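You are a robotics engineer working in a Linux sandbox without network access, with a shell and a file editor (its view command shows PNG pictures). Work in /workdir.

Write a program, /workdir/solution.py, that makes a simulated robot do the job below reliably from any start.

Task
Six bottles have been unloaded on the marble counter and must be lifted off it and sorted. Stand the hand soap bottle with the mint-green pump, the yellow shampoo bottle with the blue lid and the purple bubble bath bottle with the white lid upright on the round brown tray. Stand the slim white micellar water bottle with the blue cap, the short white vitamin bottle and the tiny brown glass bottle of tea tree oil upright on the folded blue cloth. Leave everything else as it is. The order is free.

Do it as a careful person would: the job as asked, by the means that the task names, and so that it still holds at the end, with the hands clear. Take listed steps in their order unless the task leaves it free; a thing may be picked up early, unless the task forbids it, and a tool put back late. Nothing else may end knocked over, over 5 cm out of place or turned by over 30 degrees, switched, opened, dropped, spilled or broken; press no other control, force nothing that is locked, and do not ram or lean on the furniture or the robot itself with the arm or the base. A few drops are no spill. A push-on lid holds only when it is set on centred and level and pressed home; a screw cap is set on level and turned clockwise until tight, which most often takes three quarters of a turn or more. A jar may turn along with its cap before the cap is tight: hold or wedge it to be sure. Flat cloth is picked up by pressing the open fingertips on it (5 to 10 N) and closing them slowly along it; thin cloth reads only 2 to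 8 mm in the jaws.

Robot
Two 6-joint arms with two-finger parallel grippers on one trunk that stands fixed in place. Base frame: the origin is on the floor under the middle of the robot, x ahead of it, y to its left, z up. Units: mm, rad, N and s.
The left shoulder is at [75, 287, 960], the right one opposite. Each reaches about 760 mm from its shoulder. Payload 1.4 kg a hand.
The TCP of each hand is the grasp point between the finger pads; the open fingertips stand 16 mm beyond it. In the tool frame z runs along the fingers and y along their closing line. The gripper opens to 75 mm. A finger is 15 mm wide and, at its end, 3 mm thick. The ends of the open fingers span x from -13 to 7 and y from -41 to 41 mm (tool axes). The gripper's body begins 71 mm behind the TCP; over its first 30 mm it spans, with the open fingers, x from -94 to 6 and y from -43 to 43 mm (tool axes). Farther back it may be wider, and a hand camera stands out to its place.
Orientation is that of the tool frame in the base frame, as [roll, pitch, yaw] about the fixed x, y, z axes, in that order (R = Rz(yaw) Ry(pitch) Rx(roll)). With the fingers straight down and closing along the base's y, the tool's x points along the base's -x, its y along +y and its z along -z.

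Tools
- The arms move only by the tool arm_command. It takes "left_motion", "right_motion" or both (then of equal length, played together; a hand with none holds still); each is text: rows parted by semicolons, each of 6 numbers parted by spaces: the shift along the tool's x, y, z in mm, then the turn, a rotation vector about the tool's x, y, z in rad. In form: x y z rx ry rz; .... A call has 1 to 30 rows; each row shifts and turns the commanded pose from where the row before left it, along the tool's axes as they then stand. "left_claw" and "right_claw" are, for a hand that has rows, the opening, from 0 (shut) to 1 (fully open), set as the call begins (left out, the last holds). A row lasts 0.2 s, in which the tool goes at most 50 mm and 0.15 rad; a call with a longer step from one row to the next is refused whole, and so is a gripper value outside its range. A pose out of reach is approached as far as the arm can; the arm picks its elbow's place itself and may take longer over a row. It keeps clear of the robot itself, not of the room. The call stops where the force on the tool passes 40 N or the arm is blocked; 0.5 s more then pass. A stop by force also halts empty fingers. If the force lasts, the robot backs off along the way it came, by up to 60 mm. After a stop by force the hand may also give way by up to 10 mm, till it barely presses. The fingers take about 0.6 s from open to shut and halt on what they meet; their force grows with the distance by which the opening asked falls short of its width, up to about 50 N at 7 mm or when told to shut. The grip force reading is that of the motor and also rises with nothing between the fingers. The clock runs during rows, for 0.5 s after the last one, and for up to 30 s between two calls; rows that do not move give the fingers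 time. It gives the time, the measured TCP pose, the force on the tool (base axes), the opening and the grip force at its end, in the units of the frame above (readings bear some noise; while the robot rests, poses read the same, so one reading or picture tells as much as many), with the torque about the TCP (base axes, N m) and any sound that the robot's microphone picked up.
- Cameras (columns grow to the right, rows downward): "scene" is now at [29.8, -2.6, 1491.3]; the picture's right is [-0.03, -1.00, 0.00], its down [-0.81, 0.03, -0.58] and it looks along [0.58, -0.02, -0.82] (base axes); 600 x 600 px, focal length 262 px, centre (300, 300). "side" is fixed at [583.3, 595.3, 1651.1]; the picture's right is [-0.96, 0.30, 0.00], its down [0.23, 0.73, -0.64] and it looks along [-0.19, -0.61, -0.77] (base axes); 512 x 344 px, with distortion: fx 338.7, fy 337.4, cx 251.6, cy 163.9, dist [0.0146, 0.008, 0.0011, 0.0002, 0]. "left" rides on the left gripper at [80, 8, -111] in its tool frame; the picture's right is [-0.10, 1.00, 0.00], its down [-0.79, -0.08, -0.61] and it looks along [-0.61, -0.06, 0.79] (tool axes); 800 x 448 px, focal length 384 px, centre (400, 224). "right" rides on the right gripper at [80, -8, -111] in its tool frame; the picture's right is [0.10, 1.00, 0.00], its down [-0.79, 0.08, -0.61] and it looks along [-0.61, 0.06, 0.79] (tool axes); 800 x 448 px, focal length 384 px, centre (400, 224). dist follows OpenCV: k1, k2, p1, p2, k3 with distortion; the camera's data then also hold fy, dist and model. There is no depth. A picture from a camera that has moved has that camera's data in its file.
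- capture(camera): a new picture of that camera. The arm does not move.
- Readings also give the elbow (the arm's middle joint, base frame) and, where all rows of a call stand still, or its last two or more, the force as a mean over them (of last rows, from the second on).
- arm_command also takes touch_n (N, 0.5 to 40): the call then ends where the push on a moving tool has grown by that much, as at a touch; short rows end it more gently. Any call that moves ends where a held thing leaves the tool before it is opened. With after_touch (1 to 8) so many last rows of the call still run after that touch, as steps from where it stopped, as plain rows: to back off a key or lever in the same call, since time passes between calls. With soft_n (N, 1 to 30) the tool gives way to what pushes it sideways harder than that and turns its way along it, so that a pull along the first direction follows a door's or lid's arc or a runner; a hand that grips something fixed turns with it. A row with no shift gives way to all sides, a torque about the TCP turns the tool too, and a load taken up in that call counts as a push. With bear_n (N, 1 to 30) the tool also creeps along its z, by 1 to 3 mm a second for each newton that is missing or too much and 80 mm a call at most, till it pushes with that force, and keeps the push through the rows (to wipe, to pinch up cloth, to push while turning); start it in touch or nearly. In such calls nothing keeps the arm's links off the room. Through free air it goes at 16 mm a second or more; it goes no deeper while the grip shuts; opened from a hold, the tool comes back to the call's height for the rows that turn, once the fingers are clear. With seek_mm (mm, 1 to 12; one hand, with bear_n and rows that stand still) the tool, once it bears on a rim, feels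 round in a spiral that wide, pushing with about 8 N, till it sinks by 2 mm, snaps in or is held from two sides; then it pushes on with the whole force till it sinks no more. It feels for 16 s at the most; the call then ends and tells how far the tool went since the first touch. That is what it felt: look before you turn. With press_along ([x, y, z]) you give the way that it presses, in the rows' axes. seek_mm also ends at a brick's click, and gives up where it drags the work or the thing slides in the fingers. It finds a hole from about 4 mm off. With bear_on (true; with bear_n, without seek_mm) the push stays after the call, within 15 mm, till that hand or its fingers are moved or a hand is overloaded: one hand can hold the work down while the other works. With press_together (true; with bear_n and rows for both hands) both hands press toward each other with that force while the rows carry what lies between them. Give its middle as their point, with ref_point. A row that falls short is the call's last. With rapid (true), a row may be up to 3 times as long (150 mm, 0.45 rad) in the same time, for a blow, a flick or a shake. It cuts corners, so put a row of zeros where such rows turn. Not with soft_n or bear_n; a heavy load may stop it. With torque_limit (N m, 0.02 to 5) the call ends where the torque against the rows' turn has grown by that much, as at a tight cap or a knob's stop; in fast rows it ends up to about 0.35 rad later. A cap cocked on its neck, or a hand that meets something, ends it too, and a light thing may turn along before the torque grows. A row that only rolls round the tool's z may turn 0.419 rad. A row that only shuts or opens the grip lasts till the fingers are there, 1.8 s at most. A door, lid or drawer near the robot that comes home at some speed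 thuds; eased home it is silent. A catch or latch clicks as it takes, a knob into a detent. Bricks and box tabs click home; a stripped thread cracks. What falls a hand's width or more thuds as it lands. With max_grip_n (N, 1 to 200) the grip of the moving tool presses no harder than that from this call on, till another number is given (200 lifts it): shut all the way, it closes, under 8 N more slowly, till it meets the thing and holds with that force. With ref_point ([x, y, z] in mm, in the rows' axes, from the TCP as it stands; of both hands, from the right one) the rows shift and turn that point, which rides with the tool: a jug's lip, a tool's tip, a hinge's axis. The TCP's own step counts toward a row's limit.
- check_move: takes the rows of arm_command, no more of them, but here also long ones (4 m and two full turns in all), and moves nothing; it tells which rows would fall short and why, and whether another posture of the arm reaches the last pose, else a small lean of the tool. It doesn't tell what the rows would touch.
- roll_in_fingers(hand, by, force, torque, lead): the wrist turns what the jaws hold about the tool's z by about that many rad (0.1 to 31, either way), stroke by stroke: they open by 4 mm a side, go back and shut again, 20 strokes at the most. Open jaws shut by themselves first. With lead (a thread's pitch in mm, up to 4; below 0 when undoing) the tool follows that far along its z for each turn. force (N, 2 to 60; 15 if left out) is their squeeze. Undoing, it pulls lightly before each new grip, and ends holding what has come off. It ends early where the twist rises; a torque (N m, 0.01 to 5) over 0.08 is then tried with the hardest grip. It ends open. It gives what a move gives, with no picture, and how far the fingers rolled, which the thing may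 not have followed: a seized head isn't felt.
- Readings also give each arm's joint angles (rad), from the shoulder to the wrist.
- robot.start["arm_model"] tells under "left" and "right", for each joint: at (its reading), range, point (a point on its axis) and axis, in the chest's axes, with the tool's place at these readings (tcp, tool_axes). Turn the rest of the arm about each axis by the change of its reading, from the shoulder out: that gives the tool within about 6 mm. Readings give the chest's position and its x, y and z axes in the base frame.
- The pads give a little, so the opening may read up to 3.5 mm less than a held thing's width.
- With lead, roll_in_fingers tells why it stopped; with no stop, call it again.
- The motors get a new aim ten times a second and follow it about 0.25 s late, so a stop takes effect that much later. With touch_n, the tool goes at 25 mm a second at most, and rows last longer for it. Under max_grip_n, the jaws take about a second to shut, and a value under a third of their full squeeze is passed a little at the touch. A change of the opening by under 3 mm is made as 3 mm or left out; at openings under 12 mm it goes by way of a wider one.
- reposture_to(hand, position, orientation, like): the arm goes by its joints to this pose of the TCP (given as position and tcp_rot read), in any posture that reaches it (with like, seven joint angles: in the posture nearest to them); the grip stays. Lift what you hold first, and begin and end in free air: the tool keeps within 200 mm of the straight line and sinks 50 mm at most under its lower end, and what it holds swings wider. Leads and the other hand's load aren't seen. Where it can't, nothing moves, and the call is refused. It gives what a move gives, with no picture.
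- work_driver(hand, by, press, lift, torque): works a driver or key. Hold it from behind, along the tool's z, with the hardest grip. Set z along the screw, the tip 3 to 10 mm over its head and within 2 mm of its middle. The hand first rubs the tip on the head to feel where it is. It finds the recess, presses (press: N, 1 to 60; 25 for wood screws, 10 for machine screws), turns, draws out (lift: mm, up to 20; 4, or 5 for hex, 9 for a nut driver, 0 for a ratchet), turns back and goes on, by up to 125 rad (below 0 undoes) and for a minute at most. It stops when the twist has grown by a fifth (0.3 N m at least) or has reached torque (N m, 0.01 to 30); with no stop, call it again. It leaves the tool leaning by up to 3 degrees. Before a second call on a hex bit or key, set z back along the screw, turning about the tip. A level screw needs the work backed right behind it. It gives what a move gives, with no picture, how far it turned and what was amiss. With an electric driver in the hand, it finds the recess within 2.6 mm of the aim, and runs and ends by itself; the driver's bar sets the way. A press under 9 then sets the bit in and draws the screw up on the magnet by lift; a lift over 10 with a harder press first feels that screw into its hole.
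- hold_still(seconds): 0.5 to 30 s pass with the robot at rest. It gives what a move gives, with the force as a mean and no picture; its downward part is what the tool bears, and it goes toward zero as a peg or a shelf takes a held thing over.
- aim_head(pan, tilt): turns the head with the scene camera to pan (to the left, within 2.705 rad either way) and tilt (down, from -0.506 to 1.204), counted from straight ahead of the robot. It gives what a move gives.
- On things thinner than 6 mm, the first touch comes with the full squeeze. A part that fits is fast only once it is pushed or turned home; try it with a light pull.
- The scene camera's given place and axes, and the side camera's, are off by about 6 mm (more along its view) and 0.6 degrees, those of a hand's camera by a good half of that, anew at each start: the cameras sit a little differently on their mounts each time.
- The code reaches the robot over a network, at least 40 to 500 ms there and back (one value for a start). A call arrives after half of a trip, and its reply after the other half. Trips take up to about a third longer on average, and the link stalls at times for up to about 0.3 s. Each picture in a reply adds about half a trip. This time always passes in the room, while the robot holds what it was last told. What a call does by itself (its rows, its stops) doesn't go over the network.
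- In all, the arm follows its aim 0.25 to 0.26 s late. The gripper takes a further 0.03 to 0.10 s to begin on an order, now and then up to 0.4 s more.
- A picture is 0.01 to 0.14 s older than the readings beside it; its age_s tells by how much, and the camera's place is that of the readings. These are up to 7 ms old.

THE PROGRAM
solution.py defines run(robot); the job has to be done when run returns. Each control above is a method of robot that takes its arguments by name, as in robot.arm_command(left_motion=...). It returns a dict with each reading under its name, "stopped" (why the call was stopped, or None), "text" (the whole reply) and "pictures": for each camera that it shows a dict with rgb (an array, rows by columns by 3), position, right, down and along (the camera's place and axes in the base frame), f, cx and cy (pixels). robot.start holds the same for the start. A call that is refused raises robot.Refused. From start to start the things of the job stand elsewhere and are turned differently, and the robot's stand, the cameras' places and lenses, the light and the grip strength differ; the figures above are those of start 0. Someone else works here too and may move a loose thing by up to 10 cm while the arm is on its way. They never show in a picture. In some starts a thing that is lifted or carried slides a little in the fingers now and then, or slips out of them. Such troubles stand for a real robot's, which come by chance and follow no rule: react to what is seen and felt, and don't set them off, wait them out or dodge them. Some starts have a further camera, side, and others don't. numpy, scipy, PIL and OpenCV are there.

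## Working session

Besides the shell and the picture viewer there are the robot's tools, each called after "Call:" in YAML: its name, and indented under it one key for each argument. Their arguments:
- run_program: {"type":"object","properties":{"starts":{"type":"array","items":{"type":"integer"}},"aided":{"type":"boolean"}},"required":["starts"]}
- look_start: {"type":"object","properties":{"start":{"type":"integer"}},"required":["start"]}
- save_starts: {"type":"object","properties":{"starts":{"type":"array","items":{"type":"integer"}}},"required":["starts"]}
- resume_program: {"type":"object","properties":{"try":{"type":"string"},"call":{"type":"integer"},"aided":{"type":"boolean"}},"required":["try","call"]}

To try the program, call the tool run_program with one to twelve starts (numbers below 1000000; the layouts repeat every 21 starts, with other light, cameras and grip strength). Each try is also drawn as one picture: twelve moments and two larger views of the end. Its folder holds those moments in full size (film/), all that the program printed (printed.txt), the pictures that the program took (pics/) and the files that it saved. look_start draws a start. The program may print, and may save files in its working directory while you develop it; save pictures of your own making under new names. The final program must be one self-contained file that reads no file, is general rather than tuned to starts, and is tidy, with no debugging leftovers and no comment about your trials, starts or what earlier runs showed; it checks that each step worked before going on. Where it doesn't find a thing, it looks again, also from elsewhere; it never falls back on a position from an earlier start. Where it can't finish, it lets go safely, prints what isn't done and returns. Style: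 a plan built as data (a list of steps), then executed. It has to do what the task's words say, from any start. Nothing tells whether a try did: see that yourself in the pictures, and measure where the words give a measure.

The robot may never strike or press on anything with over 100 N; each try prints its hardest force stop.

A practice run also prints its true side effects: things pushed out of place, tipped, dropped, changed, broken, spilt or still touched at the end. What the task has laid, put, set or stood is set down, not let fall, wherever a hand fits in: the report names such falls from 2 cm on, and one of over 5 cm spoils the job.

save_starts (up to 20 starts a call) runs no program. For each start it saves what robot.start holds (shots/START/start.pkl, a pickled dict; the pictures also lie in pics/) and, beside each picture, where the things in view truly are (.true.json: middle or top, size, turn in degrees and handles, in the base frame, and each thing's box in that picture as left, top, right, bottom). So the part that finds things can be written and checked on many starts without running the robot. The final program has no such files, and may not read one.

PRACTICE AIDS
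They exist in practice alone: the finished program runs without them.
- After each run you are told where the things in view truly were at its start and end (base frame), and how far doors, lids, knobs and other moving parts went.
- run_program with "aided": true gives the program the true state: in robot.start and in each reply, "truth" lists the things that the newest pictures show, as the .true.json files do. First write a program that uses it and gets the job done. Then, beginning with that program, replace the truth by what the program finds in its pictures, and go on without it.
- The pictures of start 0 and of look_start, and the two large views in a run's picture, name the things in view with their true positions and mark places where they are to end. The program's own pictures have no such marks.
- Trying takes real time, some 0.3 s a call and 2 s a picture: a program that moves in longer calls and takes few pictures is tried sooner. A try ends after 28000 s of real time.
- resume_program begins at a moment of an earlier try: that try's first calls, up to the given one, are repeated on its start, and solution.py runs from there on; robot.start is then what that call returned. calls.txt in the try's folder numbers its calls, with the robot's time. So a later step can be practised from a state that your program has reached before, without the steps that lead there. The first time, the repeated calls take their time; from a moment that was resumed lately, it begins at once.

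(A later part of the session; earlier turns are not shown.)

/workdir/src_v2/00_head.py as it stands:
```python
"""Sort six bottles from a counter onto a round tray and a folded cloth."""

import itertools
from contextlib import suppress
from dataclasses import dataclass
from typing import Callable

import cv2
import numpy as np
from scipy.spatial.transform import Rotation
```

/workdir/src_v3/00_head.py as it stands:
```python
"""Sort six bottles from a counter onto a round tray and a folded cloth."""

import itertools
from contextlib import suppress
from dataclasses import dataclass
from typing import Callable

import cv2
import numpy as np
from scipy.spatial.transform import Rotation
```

Call:
run_program:
  starts: [49,50,51,52]
  aided: true

```text
start 49: the program ran to its end; ended at 1345 s after 821 calls; force stops 0; side effects: shower gel tipped; shower gel on the floor; picture: runs/014_start49/film.png
truly, at the start (base frame, mm): hand soap bottle middle [570.0, -400.0, 867.0], turned -90.0 degrees; round tray top [630.0, -190.0, 804.0], turned -90.0 degrees; junior shampoo bottle middle [445.0, -395.0, 897.0], turned -83.0 degrees; bubble bath bottle middle [414.0, -232.0, 888.0], turned -16.0 degrees; oil dropper bottle middle [430.0, 0.0, 840.0], turned -90.0 degrees; folded cleaning cloth middle [631.0, 79.0, 810.0], turned -86.0 degrees; pill bottle middle [401.0, 250.0, 848.0], turned -126.0 degrees; micellar water bottle middle [550.0, 290.0, 866.0], turned 92.0 degrees; junior shampoo bottle flip lid middle [445.0, -395.0, 1000.0], turned to -0.0 degrees (shut 0.0, open 150.0); lid middle [430.0, 0.0, 874.0], turned -90.0 degrees; lid middle [401.0, 250.0, 890.0], turned -126.0 degrees; room lights switch middle [354.0, -648.0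, 1200.0], turned to 5.0 degrees (shut -5.0, open 5.0); bubble bath bottle flip lid middle [414.0, -232.0, 980.0], turned to -0.0 degrees (shut 0.0, open 150.0); basin downlight switch middle [440.0, -648.0, 1200.0], turned to 5.0 degrees (shut -5.0, open 5.0); soap pump middle [570.0, -398.0, 976.0], slid to -0.0 (shut 0.0, open 12.0); pump collar middle [570.0, -400.0, 879.0], turned -90.0 degrees
truly, at the end (base frame, mm): hand soap bottle middle [677.0, -235.0, 871.0], turned -53.0 degrees; round tray top [630.0, -190.0, 804.0], turned -90.0 degrees; junior shampoo bottle middle [661.0, -125.0, 901.0], turned -63.0 degrees; bubble bath bottle middle [13.0, -303.0, 34.0], turned -111.0 degrees; oil dropper bottle middle [696.0, 98.0, 860.0], turned -66.0 degrees; folded cleaning cloth middle [657.0, 72.0, 810.0], turned -88.0 degrees; pill bottle middle [621.0, 85.0, 868.0], turned -119.0 degrees; micellar water bottle middle [668.0, 26.0, 887.0], turned 99.0 degrees; room lights switch middle [354.0, -648.0, 1200.0], turned to 5.0 degrees (shut -5.0, open 5.0); basin downlight switch middle [440.0, -648.0, 1200.0], turned to 5.0 degrees (shut -5.0, open 5.0); soap pump middle [676.0, -234.0, 980.0], slid to -0.0 (shut 0.0, open 12.0); pump collar middle [677.0, -235.0, 883.0], turned -53.0 degrees; junior shampoo bottle flip lid middle [660.0, -125.0, 1004.0], turned to -0.0 degrees (shut 0.0, open 150.0); round tray middle [630.0, -190.0, 812.0], turned -90.0 degrees
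truly, parts that move: junior shampoo bottle flip lid turns from 0 (shut) to 150 (open) degrees: -0 at the start, -0 to 0.1 on the way, -0 at the end; room lights switch turns from -5 (shut) to 5 (open) degrees: 5 at the start, 5 to 5 on the way, 5 at the end; bubble bath bottle flip lid turns from 0 (shut) to 150 (open) degrees: -0 at the start, -0 to -0 on the way, 0 at the end; basin downlight switch turns from -5 (shut) to 5 (open) degrees: 5 at the start, 5 to 5 on the way, 5 at the end; soap pump slides from 0 (shut) to 12 (open) mm: -0 at the start, -0 to -0 on the way, -0 at the end; top drawer unit drawer slides from 0 (shut) to 333 (open) mm: 0 at the start, 0 to 0 on the way, 0 at the end; right towel ring turns from 0 (shut) to 90 (open) degrees: 0 at the start, 0 to 0 on the way, 0 at the end
set down (bubble) failed: what the bottle met is not at the height of the tray
size up (bubble) failed: the bubble is not where it was
carry (oil) failed: there is no clear way to its place
approach (oil) failed: the bottle has moved
set down (oil) failed: what the bottle met is not at the height of the cloth
approach (vitamin) failed: the bottle has moved
Not done: the bubble bottle does not stand on the tray.

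start 50: the program ran to its end; ended at 622 s after 494 calls; force stops 0; side effects: none; picture: runs/014_start50/film.png
truly, at the start (base frame, mm): hand soap bottle middle [570.0, -300.0, 867.0], turned -90.0 degrees; round tray top [630.0, -90.0, 804.0], turned -90.0 degrees; junior shampoo bottle middle [427.0, -215.0, 897.0], turned 38.0 degrees; bubble bath bottle middle [449.0, -13.0, 888.0], turned 103.0 degrees; oil dropper bottle middle [430.0, 100.0, 840.0], turned -90.0 degrees; folded cleaning cloth middle [645.0, 177.0, 810.0], turned 88.0 degrees; pill bottle middle [488.0, 139.0, 848.0], turned 179.0 degrees; micellar water bottle middle [417.0, 291.0, 866.0], turned -25.0 degrees; lid middle [417.0, 291.0, 927.0], turned -25.0 degrees; lid middle [430.0, 100.0, 874.0], turned -90.0 degrees; room lights switch middle [354.0, -548.0, 1200.0], turned to 5.0 degrees (shut -5.0, open 5.0); lid middle [488.0, 139.0, 890.0], turned 179.0 degrees; bubble bath bottle flip lid middle [449.0, -13.0, 980.0], turned to -0.0 degrees (shut 0.0, open 150.0); basin downlight switch middle [440.0, -548.0, 1200.0], turned to 5.0 degrees (shut -5.0, open 5.0); junior shampoo bottle flip lid middle [427.0, -215.0, 1000.0], turned to -0.0 degrees (shut 0.0, open 150.0); soap pump middle [570.0, -298.0, 976.0], slid to -0.0 (shut 0.0, open 12.0)
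truly, at the end (base frame, mm): hand soap bottle middle [581.0, -110.0, 871.0], turned -70.0 degrees; round tray top [630.0, -90.0, 804.0], turned -90.0 degrees; junior shampoo bottle middle [641.0, -29.0, 901.0], turned 57.0 degrees; bubble bath bottle middle [682.0, -126.0, 892.0], turned 82.0 degrees; oil dropper bottle middle [694.0, 211.0, 860.0], turned -121.0 degrees; folded cleaning cloth middle [665.0, 176.0, 810.0], turned 77.0 degrees; pill bottle middle [623.0, 184.0, 868.0], turned 177.0 degrees; micellar water bottle middle [667.0, 135.0, 887.0], turned -68.0 degrees; room lights switch middle [354.0, -548.0, 1200.0], turned to 5.0 degrees (shut -5.0, open 5.0); basin downlight switch middle [440.0, -548.0, 1200.0], turned to 5.0 degrees (shut -5.0, open 5.0); soap pump middle [579.0, -109.0, 980.0], slid to -0.0 (shut 0.0, open 12.0); pump collar middle [581.0, -110.0, 883.0], turned -70.0 degrees; right towel ring middle [298.0, -440.0, 657.0], turned to 0.0 degrees (shut 0.0, open 90.0); bubble bath bottle flip lid middle [682.0, -126.0, 984.0], turned to -0.0 degrees (shut 0.0, open 150.0)
truly, parts that move: room lights switch turns from -5 (shut) to 5 (open) degrees: 5 at the start, 5 to 5 on the way, 5 at the end; bubble bath bottle flip lid turns from 0 (shut) to 150 (open) degrees: -0 at the start, -0 to 0.1 on the way, -0 at the end; basin downlight switch turns from -5 (shut) to 5 (open) degrees: 5 at the start, 5 to 5 on the way, 5 at the end; junior shampoo bottle flip lid turns from 0 (shut) to 150 (open) degrees: -0 at the start, -0 to 0.2 on the way, -0 at the end; soap pump slides from 0 (shut) to 12 (open) mm: -0 at the start, -0 to -0 on the way, -0 at the end; right towel ring turns from 0 (shut) to 90 (open) degrees: 0 at the start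, 0 to 0 on the way, 0 at the end; top drawer unit drawer slides from 0 (shut) to 333 (open) mm: 0 at the start, 0 to 0 on the way, 0 at the end
set down (shampoo) failed: what the bottle met is not at the height of the tray
carry (micellar) failed: there is no clear way to its place
approach (oil) failed: the bottle has moved
set down (oil) failed: what the bottle met is not at the height of the cloth
approach (vitamin) failed: the bottle has moved
All six bottles stand in their places.

start 51: the program ran to its end; ended at 499 s after 401 calls; force stops 0; side effects: none; picture: runs/014_start51/film.png
truly, at the start (base frame, mm): hand soap bottle middle [620.0, -350.0, 867.0], turned -90.0 degrees; round tray top [680.0, -140.0, 804.0], turned -90.0 degrees; junior shampoo bottle middle [437.0, -304.0, 897.0], turned 149.0 degrees; bubble bath bottle middle [432.0, -47.0, 888.0], turned 177.0 degrees; oil dropper bottle middle [480.0, 50.0, 840.0], turned -90.0 degrees; folded cleaning cloth middle [659.0, 132.0, 810.0], turned -9.0 degrees; pill bottle middle [474.0, 209.0, 848.0], turned -155.0 degrees; micellar water bottle middle [623.0, 419.0, 866.0], turned 141.0 degrees; lid middle [474.0, 209.0, 890.0], turned -155.0 degrees; junior shampoo bottle flip lid middle [437.0, -304.0, 1000.0], turned to -0.0 degrees (shut 0.0, open 150.0); bubble bath bottle flip lid middle [432.0, -47.0, 980.0], turned to -0.0 degrees (shut 0.0, open 150.0); lid middle [480.0, 50.0, 874.0], turned -90.0 degrees; right towel ring middle [348.0, -490.0, 657.0], turned to 0.0 degrees (shut 0.0, open 90.0); soap pump middle [619.0, -348.0, 976.0], slid to -0.0 (shut 0.0, open 12.0); pump collar middle [620.0, -350.0, 879.0], turned -90.0 degrees; left linen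 cupboard door middle [-13.0, -755.0, 940.0], turned to 0.0 degrees (shut 0.0, open 108.0)
truly, at the end (base frame, mm): hand soap bottle middle [622.0, -156.0, 871.0], turned -67.0 degrees; round tray top [680.0, -140.0, 804.0], turned -90.0 degrees; junior shampoo bottle middle [700.0, -79.0, 901.0], turned 164.0 degrees; bubble bath bottle middle [722.0, -183.0, 892.0], turned 144.0 degrees; oil dropper bottle middle [688.0, 86.0, 860.0], turned -69.0 degrees; folded cleaning cloth middle [665.0, 130.0, 810.0], turned -10.0 degrees; pill bottle middle [707.0, 161.0, 868.0], turned -156.0 degrees; micellar water bottle middle [629.0, 144.0, 887.0], turned 114.0 degrees; soap pump middle [620.0, -154.0, 980.0], slid to -0.0 (shut 0.0, open 12.0); pump collar middle [622.0, -156.0, 883.0], turned -67.0 degrees
truly, parts that move: junior shampoo bottle flip lid turns from 0 (shut) to 150 (open) degrees: -0 at the start, -0 to 0.5 on the way, -0 at the end; bubble bath bottle flip lid turns from 0 (shut) to 150 (open) degrees: -0 at the start, -0 to 0.2 on the way, -0 at the end; right towel ring turns from 0 (shut) to 90 (open) degrees: 0 at the start, 0 to 0 on the way, 0 at the end; soap pump slides from 0 (shut) to 12 (open) mm: -0 at the start, -0 to -0 on the way, -0 at the end; left linen cupboard door turns from 0 (shut) to 108 (open) degrees: 0 at the start, 0 to 0 on the way, 0 at the end; basin downlight switch turns from -5 (shut) to 5 (open) degrees: 5 at the start, 5 to 5 on the way, 5 at the end; top drawer unit drawer slides from 0 (shut) to 333 (open) mm: 0 at the start, 0 to 0 on the way, 0 at the end; room lights switch turns from -5 (shut) to 5 (open) degrees: 5 at the start, 5 to 5 on the way, 5 at the end
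set down (shampoo) failed: what the bottle met is not at the height of the tray
lift (bubble) failed: the right arm was stopped: stopped in row 7 (right hand): the held thing left the tool; the commanded pose is now the measured one
approach (micellar) failed: the bottle has moved
approach (vitamin) failed: the bottle has moved
All six bottles stand in their places.

start 52: the program ran to its end; ended at 675 s after 430 calls; force stops 0; side effects: none; picture: runs/014_start52/film.png
truly, at the start (base frame, mm): hand soap bottle middle [620.0, -400.0, 867.0], turned -90.0 degrees; round tray top [680.0, -190.0, 804.0], turned -90.0 degrees; junior shampoo bottle middle [530.0, -443.0, 897.0], turned -111.0 degrees; bubble bath bottle middle [438.0, -145.0, 888.0], turned 105.0 degrees; oil dropper bottle middle [480.0, 0.0, 840.0], turned -90.0 degrees; folded cleaning cloth middle [685.0, 74.0, 810.0], turned -105.0 degrees; pill bottle middle [432.0, 176.0, 848.0], turned -117.0 degrees; micellar water bottle middle [574.0, 240.0, 866.0], turned -58.0 degrees; lid middle [432.0, 176.0, 890.0], turned -117.0 degrees; lid middle [480.0, 0.0, 874.0], turned -90.0 degrees; bubble bath bottle flip lid middle [438.0, -145.0, 980.0], turned to -0.0 degrees (shut 0.0, open 150.0); room lights switch middle [404.0, -648.0, 1200.0], turned to 5.0 degrees (shut -5.0, open 5.0); junior shampoo bottle flip lid middle [530.0, -443.0, 1000.0], turned to -0.0 degrees (shut 0.0, open 150.0); basin downlight switch middle [490.0, -648.0, 1200.0], turned to 5.0 degrees (shut -5.0, open 5.0); lid middle [574.0, 240.0, 927.0], turned -58.0 degrees; right towel ring middle [348.0, -540.0, 657.0], turned to 0.0 degrees (shut 0.0, open 90.0)
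truly, at the end (base frame, mm): hand soap bottle middle [630.0, -202.0, 871.0], turned -67.0 degrees; round tray top [680.0, -190.0, 804.0], turned -90.0 degrees; junior shampoo bottle middle [721.0, -240.0, 901.0], turned -89.0 degrees; bubble bath bottle middle [701.0, -133.0, 892.0], turned 93.0 degrees; oil dropper bottle middle [674.0, 75.0, 860.0], turned -52.0 degrees; folded cleaning cloth middle [713.0, 65.0, 810.0], turned -108.0 degrees; pill bottle middle [432.0, 176.0, 848.0], turned -117.0 degrees; micellar water bottle middle [732.0, 111.0, 887.0], turned -67.0 degrees; soap pump middle [629.0, -200.0, 980.0], slid to -0.0 (shut 0.0, open 12.0); room lights switch middle [404.0, -648.0, 1200.0], turned to 5.0 degrees (shut -5.0, open 5.0); lid middle [432.0, 176.0, 890.0], turned -117.0 degrees; pump collar middle [630.0, -202.0, 883.0], turned -67.0 degrees; basin downlight switch middle [490.0, -648.0, 1200.0], turned to 5.0 degrees (shut -5.0, open 5.0); junior shampoo bottle flip lid middle [721.0, -240.0, 1004.0], turned to -0.0 degrees (shut 0.0, open 150.0)
truly, parts that move: bubble bath bottle flip lid turns from 0 (shut) to 150 (open) degrees: -0 at the start, -0 to 0.4 on the way, -0 at the end; room lights switch turns from -5 (shut) to 5 (open) degrees: 5 at the start, 5 to 5 on the way, 5 at the end; junior shampoo bottle flip lid turns from 0 (shut) to 150 (open) degrees: -0 at the start, -0 to 0.2 on the way, -0 at the end; basin downlight switch turns from -5 (shut) to 5 (open) degrees: 5 at the start, 5 to 5 on the way, 5 at the end; right towel ring turns from 0 (shut) to 90 (open) degrees: 0 at the start, 0 to 0 on the way, 0 at the end; soap pump slides from 0 (shut) to 12 (open) mm: -0 at the start, -0 to -0 on the way, -0 at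 the end; top drawer unit drawer slides from 0 (shut) to 333 (open) mm: 0 at the start, 0 to 0 on the way, 0 at the end
lift (bubble) failed: the right arm was stopped: stopped in row 7 (right hand): the held thing left the tool; the commanded pose is now the measured one
approach (bubble) failed: the bottle has moved
set down (bubble) failed: what the bottle met is not at the height of the tray
approach (soap) failed: the bottle has moved
set down (micellar) failed: what the bottle met is not at the height of the cloth
approach (oil) failed: the bottle has moved
size up (micellar) failed: there is no room to move it
approach (micellar) failed: the bottle has moved
Not done: the vitamin bottle does not stand on the cloth.
```

```bash
cd /workdir; ls; ls runs | tail -20; wc -l src/*.py; cat dev/faults.py
```

```text
dev
exp2.py
exp3.py
exp4.py
kin.py
pics
rect.py
runs
sheet.py
shots
solution.py
src
src_old
src_v1
src_v2
src_v3
start0
sub.py
t_plan.py
tab.py
tags.py
v
012_start33
012_start34
012_start35
012_start36
012_start37
012_start38
013_start39
013_start40
013_start41
013_start42
013_start43
013_start44
013_start45
013_start46
013_start47
013_start48
014_start49
014_start50
014_start51
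014_start52
   19 src/00_head.py
  105 src/10_things.py
   98 src/20_kin.py
  111 src/25_shape.py
  175 src/26_view.py
  355 src/27_world.py
  166 src/30_arm.py
  295 src/40_plan.py
  314 src/50_job.py
 1638 total


# ---- dev faults: wrong beliefs that stand in for moved things
_rng=np.random.default_rng(int(time.time())); _done=set(); _skip=[0]
def _shift(job,n,lo,hi):
    W=job.world
    for _ in range(60):
        q=W.foot(n)+_rng.uniform(lo,hi)*level(_rng.uniform(0,6.3))
        if n in GOALS or q[0]>370 and all(np.linalg.norm((q-W.foot(m))[:2])>SHAPES[n].radius+SHAPES[m].radius+10 for m in W.poses if m!=n):
            log('PRINT fault shift',n,q-W.foot(n)); W.poses[n]=(q,W.poses[n][1]); return
_size=Job.size_up
def size_up(job,t):
    _size(job,t); k=len([x for x in _done if x[0]=='A'])
    if ('A',t.name) not in _done and _rng.random()<.6:
        _done.add(('A',t.name)); old=job.world.poses[t.name]; _shift(job,t.name,35,90); new=plan_transfer(t.bottle,job.feet(),t.offset)
        if new: job.transfer=new; _skip[0]=1
        else: job.world.poses[t.name]=old
Job.size_up=size_up
_look=Arm.look
def look(a,wanted=None):
    if _skip[0]: _skip[0]-=1; return
    _look(a,wanted)
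Arm.look=look
_lift=Job.lift
def lift(job,b):
    _lift(job,b)
    if ('C',b.goal) not in _done: _done.add(('C',b.goal)); _shift(job,b.goal,35,70)
_down=Job.set_down
def set_down(job,b):
    if ('B',b.goal) not in _done and _rng.random()<.5:
        _done.add(('B',b.goal)); log('PRINT fault floor'); f=job.world.floor_at; job.world.floor_at=lambda p:f(p)-18
        try: _down(job,b)
        finally: del job.world.floor_at
    else: _down(job,b)
HANDLING=(Job.approach,Job.grip,lift,Job.carry,set_down,Job.withdraw)
```

```bash
cd /workdir; cat src/50_job.py
```

```text
# --------------------------------------------------------------------------
# The steps of the job
# --------------------------------------------------------------------------

SLIDE_LIMIT = 9.0       # a bottle that has slid farther in the jaws is gripped anew
MAX_GRIPS, MAX_ROUNDS = 5, 14


class Job:
    """The robot, what it knows, and the steps that plans are made of. A step raises Trouble if it fails."""

    def __init__(self, robot):
        self.robot, self.world = robot, World()
        self.arms = {side: Arm(robot, side, self.world) for side in ARM_BASE}
        self.arm = self.arms['left']    # the one at work
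        self.transfer = None
        self.between_fingers = None
        self.grips = dict.fromkeys(BOTTLES, 0)

    def execute(self, plan):
        """Run the steps of a plan until one fails; tells whether all were done."""
        for step in plan:
            try:
                step.action(self, step.subject)
            except Trouble as trouble:
                print(f'{step} failed: {trouble}')
                self.let_go()
                return False
        return True

    # What is known

    def feet(self):
        return {name: self.world.foot(name) for name in self.world.poses}

    def lost(self):
        return [name for name in SHAPES if not self.world.knows(name)]

    def in_place(self, bottle):
        return self.world.knows(bottle.name) and self.world.knows(bottle.goal) and on_goal(bottle, self.feet())

    def undone(self):
        return [bottle for bottle in BOTTLES.values() if not self.in_place(bottle)]

    def movable(self):
        return [bottle for bottle in BOTTLES.values() if self.grips[bottle.name] < MAX_GRIPS
                and self.world.knows(bottle.name) and self.world.knows(bottle.goal)]

    def need(self, *names):
        for name in names:
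            if not self.world.knows(name):
                raise Trouble(f'the {name} is not where it was')

    def grasp(self, bottle):
        """The planned grasp, at the place where the bottle was last seen."""
        self.need(bottle.name)
        planned = self.transfer.grasp
        grasp = holding(bottle, self.world.foot(bottle.name), *planned[3:])
        if stance_gap(grasp, planned) > 20:
            raise Trouble('the bottle has moved')
        return grasp

    # Looking

    def travel(self, side, stance):
        """Take an empty hand to a stance by a clear way, with the other arm parked."""
        if side != self.arm.side:
            self.travel(self.arm.side, PARK[self.arm.side])
            self.arm = self.arms[side]
        if stance_gap(self.arm.aim, stance) > 1:
            self.arm.move(self.clear_route(stance)[1:], opening=MAX_OPENING)

    def clear_route(self, stance):
        margin, path = Room(self.feet()).route(self.arm.side, self.arm.aim, stance)
        if margin < TIGHT:
            raise Trouble('there is no clear way')
        return path

    def survey_from(self, lookout):
        self.travel(lookout.side, lookout.stance)
        self.arm.look()

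    def search_from(self, lookout):
        if self.lost():
            self.survey_from(lookout)

    def look_at_scene(self, names):
        picture = self.robot.capture(camera='scene')['pictures']['scene']
        self.world.observe_scene(picture, [part for arm in self.arms.values() for part in arm.parts()], names)

    def search_scene(self, names):
        if lost := [name for name in self.lost() if name in names]:
            self.park(self.arm.side)
            self.look_at_scene(lost)

    def inspect(self, goal):
        """Look at a goal until each bottle that should stand on it has been seen."""
        unseen = {bottle.name for bottle in BOTTLES.values() if bottle.goal == goal.name and self.in_place(bottle)}
        for aside in (0.0, 0.35, -0.35):
            if unseen:
                self.travel(goal.side, overlook(goal.side, self.world.foot(goal.name), aside))
                self.arm.look()
                unseen -= set(self.world.seen)
        self.world.missed |= unseen & set(self.world.poses)

    def park(self, side):
        self.travel(side, PARK[side])

    # Moving a bottle

    def size_up(self, transfer):
        """Look at a bottle from above and settle how to take it."""
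        bottle = transfer.bottle
        self.travel(bottle.side, overlook(bottle.side, transfer.grasp))
        self.arm.look(bottle.name)
        self.need(bottle.name, bottle.goal)
        self.transfer = plan_transfer(bottle, self.feet(), transfer.offset)
        if self.transfer is None:
            raise Trouble('there is no room to move it')

    def approach(self, bottle):
        """Come to face a bottle, with looks on the way in case something is moved."""
        path = self.clear_route(facing(bottle, self.grasp(bottle)))
        while path:
            if Room(self.feet()).margin(bottle.side, path) < TIGHT:
                raise Trouble('something is in the way')
            part, path = split(path, max(60, 0.45 * lengths_along(path)[-1]))
            self.arm.move(part[1:])
            self.arm.look(bottle.name)
            self.grasp(bottle)

    def grip(self, bottle):
        arm = self.arm
        self.grips[bottle.name] += 1
        self.between_fingers = bottle
        arm.move([shifted(arm.side, self.grasp(bottle), -45, 8)], 20)
        arm.settle()
        arm.look(bottle.name)
        grasp = self.grasp(bottle)
        if bottle.name not in self.world.seen or grasp_gap(Room(self.feet(), bottle.name), bottle, grasp) < TIGHT:
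            raise Trouble('the bottle is hidden or hemmed in')
        arm.nudge(grasp)
        arm.settle()
        arm.jaws(0, rows=3)
        if abs(arm.opening - bottle.grip_width) > 8:
            raise Trouble(f'the jaws shut to {arm.opening:.0f} mm')
        foot, axes = relative(arm.pose(), self.world.poses.pop(bottle.name))
        arm.load = Load(bottle, (foot - [0, (foot + bottle.grip_z * axes[:, 2])[1], 0], axes))
        arm.look()

    def check_load(self, bottle):
        """Look at the load. If it has slid, give it up for a new grip, or else make up for it in height."""
        arm, before = self.arm, self.arm.load.grip_z
        if arm.opening < 10:
            raise Trouble('the bottle has slipped out')
        arm.look()
        slid = arm.load.slide > SLIDE_LIMIT or abs(arm.opening - bottle.grip_width) > 8
        if slid and self.over_free_counter(bottle):
            raise Trouble('the bottle has slid in the jaws')
        if arm.load.grip_z > before + 2:
            arm.move([shifted(arm.side, arm.aim, up=arm.load.grip_z - before)], 12)

    def over_free_counter(self, bottle):
        """Whether the load could be stood on the bare counter where it is."""
        aim, room = self.arm.aim, Room(self.feet())
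        floors = self.world.floor_at(aim[:3] + (bottle.radius + 15) * level(np.arange(0, 6.3, 0.4)))
        place = holding(bottle, [*aim[:2], COUNTER_Z], *aim[3:])
        gap = min(place_gap(room, bottle, place), room.gap(bottle.side, [place], bottle.grip_width, bottle))
        return self.world.knows(bottle.goal) and floors.max() == COUNTER_Z and gap >= TIGHT

    def lift(self, bottle):
        self.arm.shift_load(bottle.weight)
        self.arm.move([carrying(bottle, self.arm.aim)], 12)
        self.check_load(bottle)

    def carry(self, bottle):
        """Take the load to above its place in stages, with a look after each."""
        arm, path, spot = self.arm, None, np.zeros(3)
        for _ in range(20):
            self.need(bottle.goal)
            room, hang = Room(self.feet()), arm.load.hang
            new_spot = self.world.foot(bottle.goal) + self.transfer.offset
            if np.linalg.norm(new_spot - spot) > 8 or path and room.margin(arm.side, path, arm.opening, bottle) < TIGHT:
                spot = new_spot
                gap, place = best_stance(place_gap, room, bottle, spot, arm.aim[4])
                margin, path = room.route(arm.side, arm.aim - hang, carrying(bottle, place), arm.opening, bottle)
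                if min(gap, margin) < TIGHT:
                    raise Trouble('there is no clear way to its place')
            if not path:
                return
            part, path = split(path, 80)
            arm.move([stance + hang for stance in part[1:]], 20)
            arm.settle(3.0, tries=2)
            self.check_load(bottle)
            if bottle.goal not in self.world.seen:
                self.look_at_scene([bottle.goal])
        raise Trouble('its place keeps changing')

    def set_down(self, bottle):
        if abs(self.arm.touch_down(self.world.floor_at(self.arm.aim[:3]))) > 11:
            self.world.missed.add(bottle.goal)
            raise Trouble(f'what the bottle met is not at the height of the {bottle.goal}')
        self.release(bottle)

    def release(self, bottle):
        arm = self.arm
        if arm.load:
            self.world.put(bottle.name, composed(arm.pose(), arm.load.pose), 6)
            arm.load = None
            arm.shift_load(0.0)
        arm.jaws(arm.opening + 7)
        arm.jaws(max(arm.opening, release_opening(bottle)))

    def back_off(self, bottle):
        self.between_fingers = None
        self.arm.move([leaving(bottle, self.arm.aim)], 15)
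        self.arm.look()

    def withdraw(self, bottle):
        self.back_off(bottle)
        if not self.in_place(bottle):
            raise Trouble('the bottle does not stand in its place')

    def put_back(self, bottle):
        """Lower the load where it is if the counter is free there, or else where it came from."""
        arm = self.arm
        if not self.over_free_counter(bottle):
            here = max(arm.aim - arm.load.hang, carrying(bottle, arm.aim), key=lambda stance: stance[2])
            origin = carrying(bottle, self.transfer.grasp)
            margin, path = Room(self.feet()).route(arm.side, here, origin, arm.opening, bottle)
            if margin >= TIGHT:
                arm.move([stance + arm.load.hang for stance in path], 20)
        arm.touch_down(self.world.floor_at(arm.aim[:3]))

    def let_go(self):
        """Free the hand safely after a failed step."""
        bottle = self.between_fingers
        if bottle is None:
            return
        if self.arm.load and self.arm.opening > 10:
            with suppress(Trouble):
                self.put_back(bottle)
        for action in (self.release, self.back_off):
            with suppress(Trouble):
                action(bottle)


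# --------------------------------------------------------------------------
# The plans
# --------------------------------------------------------------------------

@dataclass(frozen=True)
class Lookout:
    """A place above all bottles from which a hand's camera sees a part of the counter."""
    side: str
    heading: float
    distance: float = 240.0
    pitch: float = 19.0

    @property
    def name(self):
        return f'{self.side} hand'

    @property
    def stance(self):
        return stance_at(self.side, self.heading, self.distance, 1072, np.radians(self.pitch))


@dataclass(frozen=True)
class Step:
    action: Callable
    subject: object

    def __str__(self):
        return f"{self.action.__name__.replace('_', ' ')} ({getattr(self.subject, 'name', self.subject)})"


SURVEY = [Step(Job.survey_from, Lookout(side, heading))
          for side, headings in (('left', (-0.5, -0.15, 0.3)), ('right', (-0.1, 0.25, 0.6)))
          for heading in headings] + [Step(Job.look_at_scene, tuple(GOALS))]

SEARCH = [Step(Job.search_from, Lookout(side, heading, distance, pitch))
          for distance, pitch in ((350, 22), (240, 19), (260, 36))
          for side, headings in (('right', (-0.25, 0.1, 0.45, 0.8)), ('left', (-0.75, -0.35, 0.05, 0.45)))
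          for heading in headings] + [Step(Job.search_scene, tuple(SHAPES))]

HANDLING = (Job.approach, Job.grip, Job.lift, Job.carry, Job.set_down, Job.withdraw)


def sorting_plan(transfers):
    """Make these transfers one after the other, then look over both goals."""
    steps = []
    for transfer in transfers:
        steps += [Step(Job.size_up, transfer), *(Step(action, transfer.bottle) for action in HANDLING)]
    return steps + [Step(Job.inspect, goal) for goal in GOALS.values()]


def run(robot):
    job, idle_rounds = Job(robot), 0
    try:
        job.execute(SURVEY)
        for _ in range(MAX_ROUNDS):
            job.execute(SEARCH)
            transfers = plan_transfers(job.movable(), job.feet())
            idle_rounds += not transfers
            if job.execute(sorting_plan(transfers)) and not job.undone() or idle_rounds == 2:
                break
    finally:
        job.let_go()
        job.execute([Step(Job.park, job.arm.side)])
    for bottle in job.undone():
        print(f'Not done: the {bottle.name} bottle does not stand on the {bottle.goal}.')
    if not job.undone():
        print('All six bottles stand in their places.')
```

```bash
cd /workdir; cat src/00_head.py src/10_things.py src/30_arm.py
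```

```text
"""Sort six bottles from a counter onto a round tray and a folded cloth.

The hand cameras find the bottles, the tray and the cloth by their colours and
outlines; the same fits show how far each hand is from its readings. A planner
picks an order, grasps and routes that keep clear of everything, and the
resulting list of steps is executed. Each step checks its outcome. After a
failed one the hand is freed, whatever is lost is searched for, and the rest of
the job is planned anew.
"""

import itertools
from contextlib import suppress
from dataclasses import dataclass
from typing import Callable

import cv2
import numpy as np
from scipy.spatial.transform import Rotation

# --------------------------------------------------------------------------
# The things of the job (mm, N, rad)
#
# A profile lists rings from the foot up: height, half width, half depth and
# the colour from that ring on.
# --------------------------------------------------------------------------

COUNTER_Z = 800.0
UP = np.array([0.0, 0.0, 1.0])


@dataclass(frozen=True)
class Bottle:
    name: str
    goal: str
    weight: float
    grip_z: float
    grip_width: float
    min_pitch: float    # of the hand, for the palm to pass the bottle's top
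    profile: tuple
    spout: float = 0.0  # reach of a nozzle from the axis

    @property
    def side(self):
        return GOALS[self.goal].side

    @property
    def height(self):
        return self.profile[-1][0]

    @property
    def radius(self):
        return max(self.spout, *(ring[1] for ring in self.profile))


BOTTLES = {b.name: b for b in (
    Bottle('shampoo', 'tray', 3.4, 188, 39, 50, (
        (0, 33, 19, 'yellow white'), (6, 37.5, 23, 'yellow white'), (120, 37.3, 22.5, 'yellow'),
        (141, 37, 22, 'yellow'), (150, 34, 20.5, 'yellow'), (175, 17.3, 17.3, 'yellow'), (177.5, 17.3, 17.3, 'blue'),
        (178, 19.7, 19.7, 'blue'), (203, 19.7, 19.7, 'blue'), (205, 18, 18, 'blue'))),
    Bottle('bubble', 'tray', 2.8, 170, 38, 50, (
        (0, 28.5, 18, 'purple'), (6, 33.3, 21.7, 'purple'), (20, 33.5, 22, 'purple white'),
        (40, 33.5, 22, 'purple white'), (70, 30.2, 20, 'purple white'), (95, 33.5, 22, 'purple'),
        (118, 33.3, 21.3, 'purple'), (130, 30, 19.5, 'purple'), (158, 16.2, 16.2, 'purple'), (160, 16.2, 16.2, 'white'),
        (160.5, 19.2, 19.2, 'white'), (184, 19.2, 19.2, 'white'), (186, 17.5, 17.5, 'white'))),
    Bottle('soap', 'tray', 3.2, 86, 64, 66, (
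        (0, 28, 28, 'straw'), (5, 32.2, 32.2, 'straw'), (82, 32.2, 32.2, 'green'), (100, 32, 32, 'green'),
        (111, 28, 28, 'green'), (122, 19.5, 19.5, 'white'), (123, 21.2, 21.2, 'white'), (142, 21.2, 21.2, 'white'),
        (147, 18, 18, 'white'), (149, 6.5, 6.5, 'white'), (164.5, 6.5, 6.5, 'mint'), (165, 12, 12, 'mint'),
        (180, 12, 12, 'mint'), (184, 16, 16, 'mint'), (191, 16, 16, 'mint'), (193, 12, 12, 'mint')), spout=37),
    Bottle('micellar', 'cloth', 1.7, 62, 48, 48, (
        (0, 20.5, 20.5, 'white'), (4, 24.2, 24.2, 'white'), (88, 24.2, 24.2, 'white'), (94, 22, 22, 'white'),
        (111, 11.2, 11.2, 'white'), (117.7, 11.2, 11.2, 'blue'), (118.2, 13.3, 13.3, 'blue'),
        (134, 13.3, 13.3, 'blue'), (136, 11.5, 11.5, 'blue'))),
    Bottle('oil', 'cloth', 0.6, 32, 32, 42, (
        (0, 14, 14, 'amber'), (3, 16, 16, 'tan'), (40, 16, 16, 'amber'), (46, 15, 15, 'amber'),
        (56, 9.7, 9.7, 'amber'), (65, 9.5, 9.5, 'black'), (65.5, 11.4, 11.4, 'black'), (81, 11.4, 11.4, 'black'),
        (82.6, 10, 10, 'black'))),
    Bottle('vitamin', 'cloth', 1.8, 46, 52, 46, (
        (0, 22.5, 22.5, 'white'), (4, 26.2, 26.2, 'white'), (60, 26, 26, 'white'), (66, 24.3, 24.3, 'white'),
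        (74, 19, 19, 'white'), (80.7, 19, 19, 'white'), (81.2, 21.5, 21.5, 'white'), (97, 21.5, 21.5, 'white'),
        (99, 19.5, 19.5, 'white'))),
)}


@dataclass(frozen=True)
class Goal:
    name: str
    side: str           # the arm that fills it
    floor: float        # height of the surface that the bottles stand on
    carry_z: float      # height of a bottle's foot on the way to it
    radius: float       # of the circle round its outline
    spread: float       # distance of the three standing places from its middle
    profile: tuple
    squareness: float   # 2 for a round outline, more for a square one

    @property
    def height(self):
        return max(self.floor, self.profile[-1][0])


GOALS = {g.name: g for g in (
    Goal('tray', 'right', 4, 42, 139, 60,
         ((0, 128, 128, 'brown'), (22, 139, 139, 'brown'), (24, 138, 138, 'brown')), 2),
    Goal('cloth', 'left', 20, 47, 112, 46,
         ((0, 75, 75.5, 'blue'), (6, 78, 78.5, 'blue'), (13, 78, 78.5, 'blue')), 24),
)}

# Mean and spread of tone, warmth and greenness, counted from the marble's.
COLOURS = {
    'marble': ((-0.15, 0.0, 0.0), (0.35, 0.075, 0.017)),
    'white': ((0.0, -0.21, -0.005), (0.33, 0.075, 0.017)),
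    'black': ((-1.3, -0.42, -0.015), (0.35, 0.10, 0.025)),
    'brown': ((-1.2, -0.10, -0.055), (0.32, 0.10, 0.03)),
    'amber': ((-0.8, -0.03, -0.035), (0.25, 0.14, 0.03)),
    'tan': ((-0.3, -0.12, -0.005), (0.25, 0.09, 0.025)),
    'blue': ((-0.7, -1.15, 0.13), (0.4, 0.25, 0.07)),
    'purple': ((-0.75, -0.67, -0.42), (0.35, 0.15, 0.12)),
    'yellow': ((-0.45, 1.2, 0.2), (0.32, 0.32, 0.08)),
    'straw': ((-0.15, 0.05, 0.053), (0.32, 0.09, 0.018)),
    'green': ((-0.37, -0.23, 0.13), (0.27, 0.08, 0.05)),
    'mint': ((-0.12, -0.41, 0.25), (0.33, 0.07, 0.04)),
}


# --------------------------------------------------------------------------
# Moving an arm
# --------------------------------------------------------------------------

MAX_OPENING = 75.0
MAX_ROWS = 30
CUBE = grid_of((-1, 1), (-1, 1), (-1, 1))


class Trouble(Exception):
    """A step did not work."""


def stance_gap(a, b):
    """Length of a move in mm, a turn counted at the hand's size."""
    d = np.asarray(b) - np.asarray(a)
    return np.maximum(np.linalg.norm(d[..., :3], axis=-1), 300 * np.linalg.norm(d[..., 3:], axis=-1))


def leg(a, b, step, ease=False):
    """Stances from a (left out) to b, at most a step apart."""
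    count = max(1, int(np.ceil(stance_gap(a, b) / step)))
    pace = np.ones(count)
    if ease and count > 1:
        pace = np.concatenate([[0.3, 0.7], pace[1:], [0.7, 0.3]])
    return a + (np.cumsum(pace) / pace.sum())[:, None] * (np.asarray(b) - a)


class Arm:
    """One arm, steered in true stances.

    The command is the wanted pose, less the pose error that the hand camera
    has shown, plus the sag under the load, plus a trim against friction.
    """

    def __init__(self, robot, side, world):
        self.robot, self.side, self.world = robot, side, world
        self.reading = robot.start
        self.load, self.weight = None, 0.0
        self.take_up()
        self.finger_pictures = [robot.start['pictures'][side]]
        self.mount = self.drawn_mount = relative(self.command, camera_pose(self.finger_pictures[0]))

    def read_pose(self):
        return (np.array(self.reading[f'{self.side}_position'], float),
                Rotation.from_euler('xyz', self.reading[f'{self.side}_tcp_rot']).as_matrix())

    def pose(self):
        return self.world.true_pose(self.side, self.read_pose())

    def stance(self):
        point, axes = self.pose()
        heading = np.arctan2(-axes[0, 1], axes[1, 1])
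        pitch = np.arctan2(axes[:, 2] @ level(heading), -axes[2, 2])
        return np.array([*point, heading - polar(self.side, point)[0], pitch])

    @property
    def opening(self):
        return self.reading[f'{self.side}_opening']

    def steady_picture(self):
        """A picture of the hand's camera once the arm is at rest, and the tool's read pose in it."""
        for _ in range(4):
            picture = self.robot.capture(camera=self.side)['pictures'][self.side]
            read = composed(camera_pose(picture), inverse(self.drawn_mount))
            if np.linalg.norm(read[0] - self.read_pose()[0]) < 3:
                break
            self.reading = self.robot.hold_still(seconds=0.5)
        return picture, read

    def parts(self):
        """Corners of boxes round the arm's links, its hand and its load."""
        point, axes = self.pose()
        joints = [np.array([*joint, 40]) for joint in posture(self.side, point, axes)[1][1:5]]
        parts = list(zip(joints, joints[1:]))
        parts += [[np.array([*(point + axes @ ball[:3]), ball[3]])] for ball in hand_balls(self.opening)]
        if self.load:
            bottle, foot = self.load.bottle, composed((point, axes), self.load.pose)[0]
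            parts.append([np.array([*(foot + z * UP), bottle.radius]) for z in (20, bottle.height - 20)])
        return [np.vstack([ball[:3] + ball[3] * CUBE for ball in part]) for part in parts]

    def look(self, wanted=None):
        """Take a picture with the hand's camera and tell the world model."""
        picture, read = self.steady_picture()
        if len(self.finger_pictures) < 5 and self.opening > MAX_OPENING - 1:
            self.finger_pictures.append(picture)
            self.mount = find_mount(self.finger_pictures, self.drawn_mount, self.opening)
        self.world.observe(self.side, picture, read, self.mount, self.opening, self.load, wanted)

    def command_for(self, stance, weight, trim):
        point, axes = self.world.read_pose(self.side, (stance[:3], tool_axes(self.side, stance)))
        drop, tilt = sag(self.side, point, axes, weight)
        return point - drop + trim[:3], turn(trim[3:] - tilt) @ axes

    def send(self, poses, opening=None):
        """Command these tool poses, one row each."""
        poses = list(poses)
        while poses:
            rows, sent = [], self.command
            while poses and len(rows) < MAX_ROWS:
                point, axes = self.command
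                shift, spin = axes.T @ (poses[0][0] - point), rotvec_of(axes.T @ poses[0][1])
                share = 1 / max(1.0, np.linalg.norm(shift) / 45, np.linalg.norm(spin) / 0.13)
                if share == 1:
                    poses.pop(0)
                rows.append(' '.join(f'{v * share:.5f}' for v in (*shift, *spin)))
                self.command = point + axes @ shift * share, axes @ turn(spin * share)
            arguments = {f'{self.side}_motion': ';'.join(rows)}
            if opening is not None:
                arguments[f'{self.side}_claw'] = float(np.clip(opening / MAX_OPENING, 0, 1))
            try:
                self.reading = self.robot.arm_command(**arguments)
            except self.robot.Refused as refusal:
                self.command = sent
                raise Trouble(f'the {self.side} arm refused a move: {refusal}') from refusal
            if self.reading['stopped']:
                self.take_up()
                raise Trouble(f"the {self.side} arm was stopped: {self.reading['stopped']}")

    def take_up(self):
        """Go on from where the tool is, after the robot gave up a command."""
        self.command = self.read_pose()
        self.aim, self.trim = self.stance(), np.zeros(6)

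    def move(self, path, step=35.0, opening=None):
        """Go through the stances of a path, by at most a step per row."""
        stances = np.concatenate([leg(a, b, step, ease=True) for a, b in zip([self.aim, *path], path)])
        fade = np.linspace(1, 0, len(stances) + 1)[1:]
        trim, self.trim, self.aim = self.trim, np.zeros(6), stances[-1]
        self.send([self.command_for(s, self.weight, trim * f) for s, f in zip(stances, fade)], opening)

    def nudge(self, stance, step=12.0):
        """Make a short move, keeping the trim."""
        stances, self.aim = leg(self.aim, stance, step), np.array(stance)
        self.send([self.command_for(s, self.weight, self.trim) for s in stances])

    def settle(self, tolerance=1.5, tries=4):
        """Trim the command until the readings agree with the aim."""
        for _ in range(tries):
            miss = twist_between(self.pose(), (self.aim[:3], tool_axes(self.side, self.aim)))
            if np.linalg.norm(miss[:3]) < tolerance and np.linalg.norm(miss[3:]) < tolerance / 110:
                break
            self.trim = self.trim + 0.7 * miss
            self.nudge(self.aim)

    def shift_load(self, weight):
        """Take a standing thing's weight up, or hand it back, without moving."""
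        weights, self.weight = np.linspace(self.weight, weight, 5)[1:], weight
        self.send([self.command_for(self.aim, w, self.trim) for w in weights])

    def jaws(self, opening, rows=2):
        self.send([self.command] * rows, opening)

    def touch_down(self, floor):
        """Lower the load in short steps until the hand stops sinking; gives how far above this floor that was."""
        contact, heights = floor + self.load.grip_z, [self.stance()[2]]
        while heights[-1] > contact - 25 and len(heights) < 40:
            self.nudge(self.aim - [0, 0, np.clip((heights[-1] - contact) / 2, 3, 10), 0, 0])
            heights.append(self.stance()[2])
            resting = len(heights) > 3 and heights[-3] - heights[-1] < 1 and heights[-1] < contact + 4
            if resting or len(heights) > 5 and heights[-5] - heights[-1] < 1.5:
                self.aim, self.trim = self.stance() - [0, 0, 2, 0, 0], np.zeros(6)
                return heights[-1] - contact
        raise Trouble('the bottle met nothing to stand on')
```

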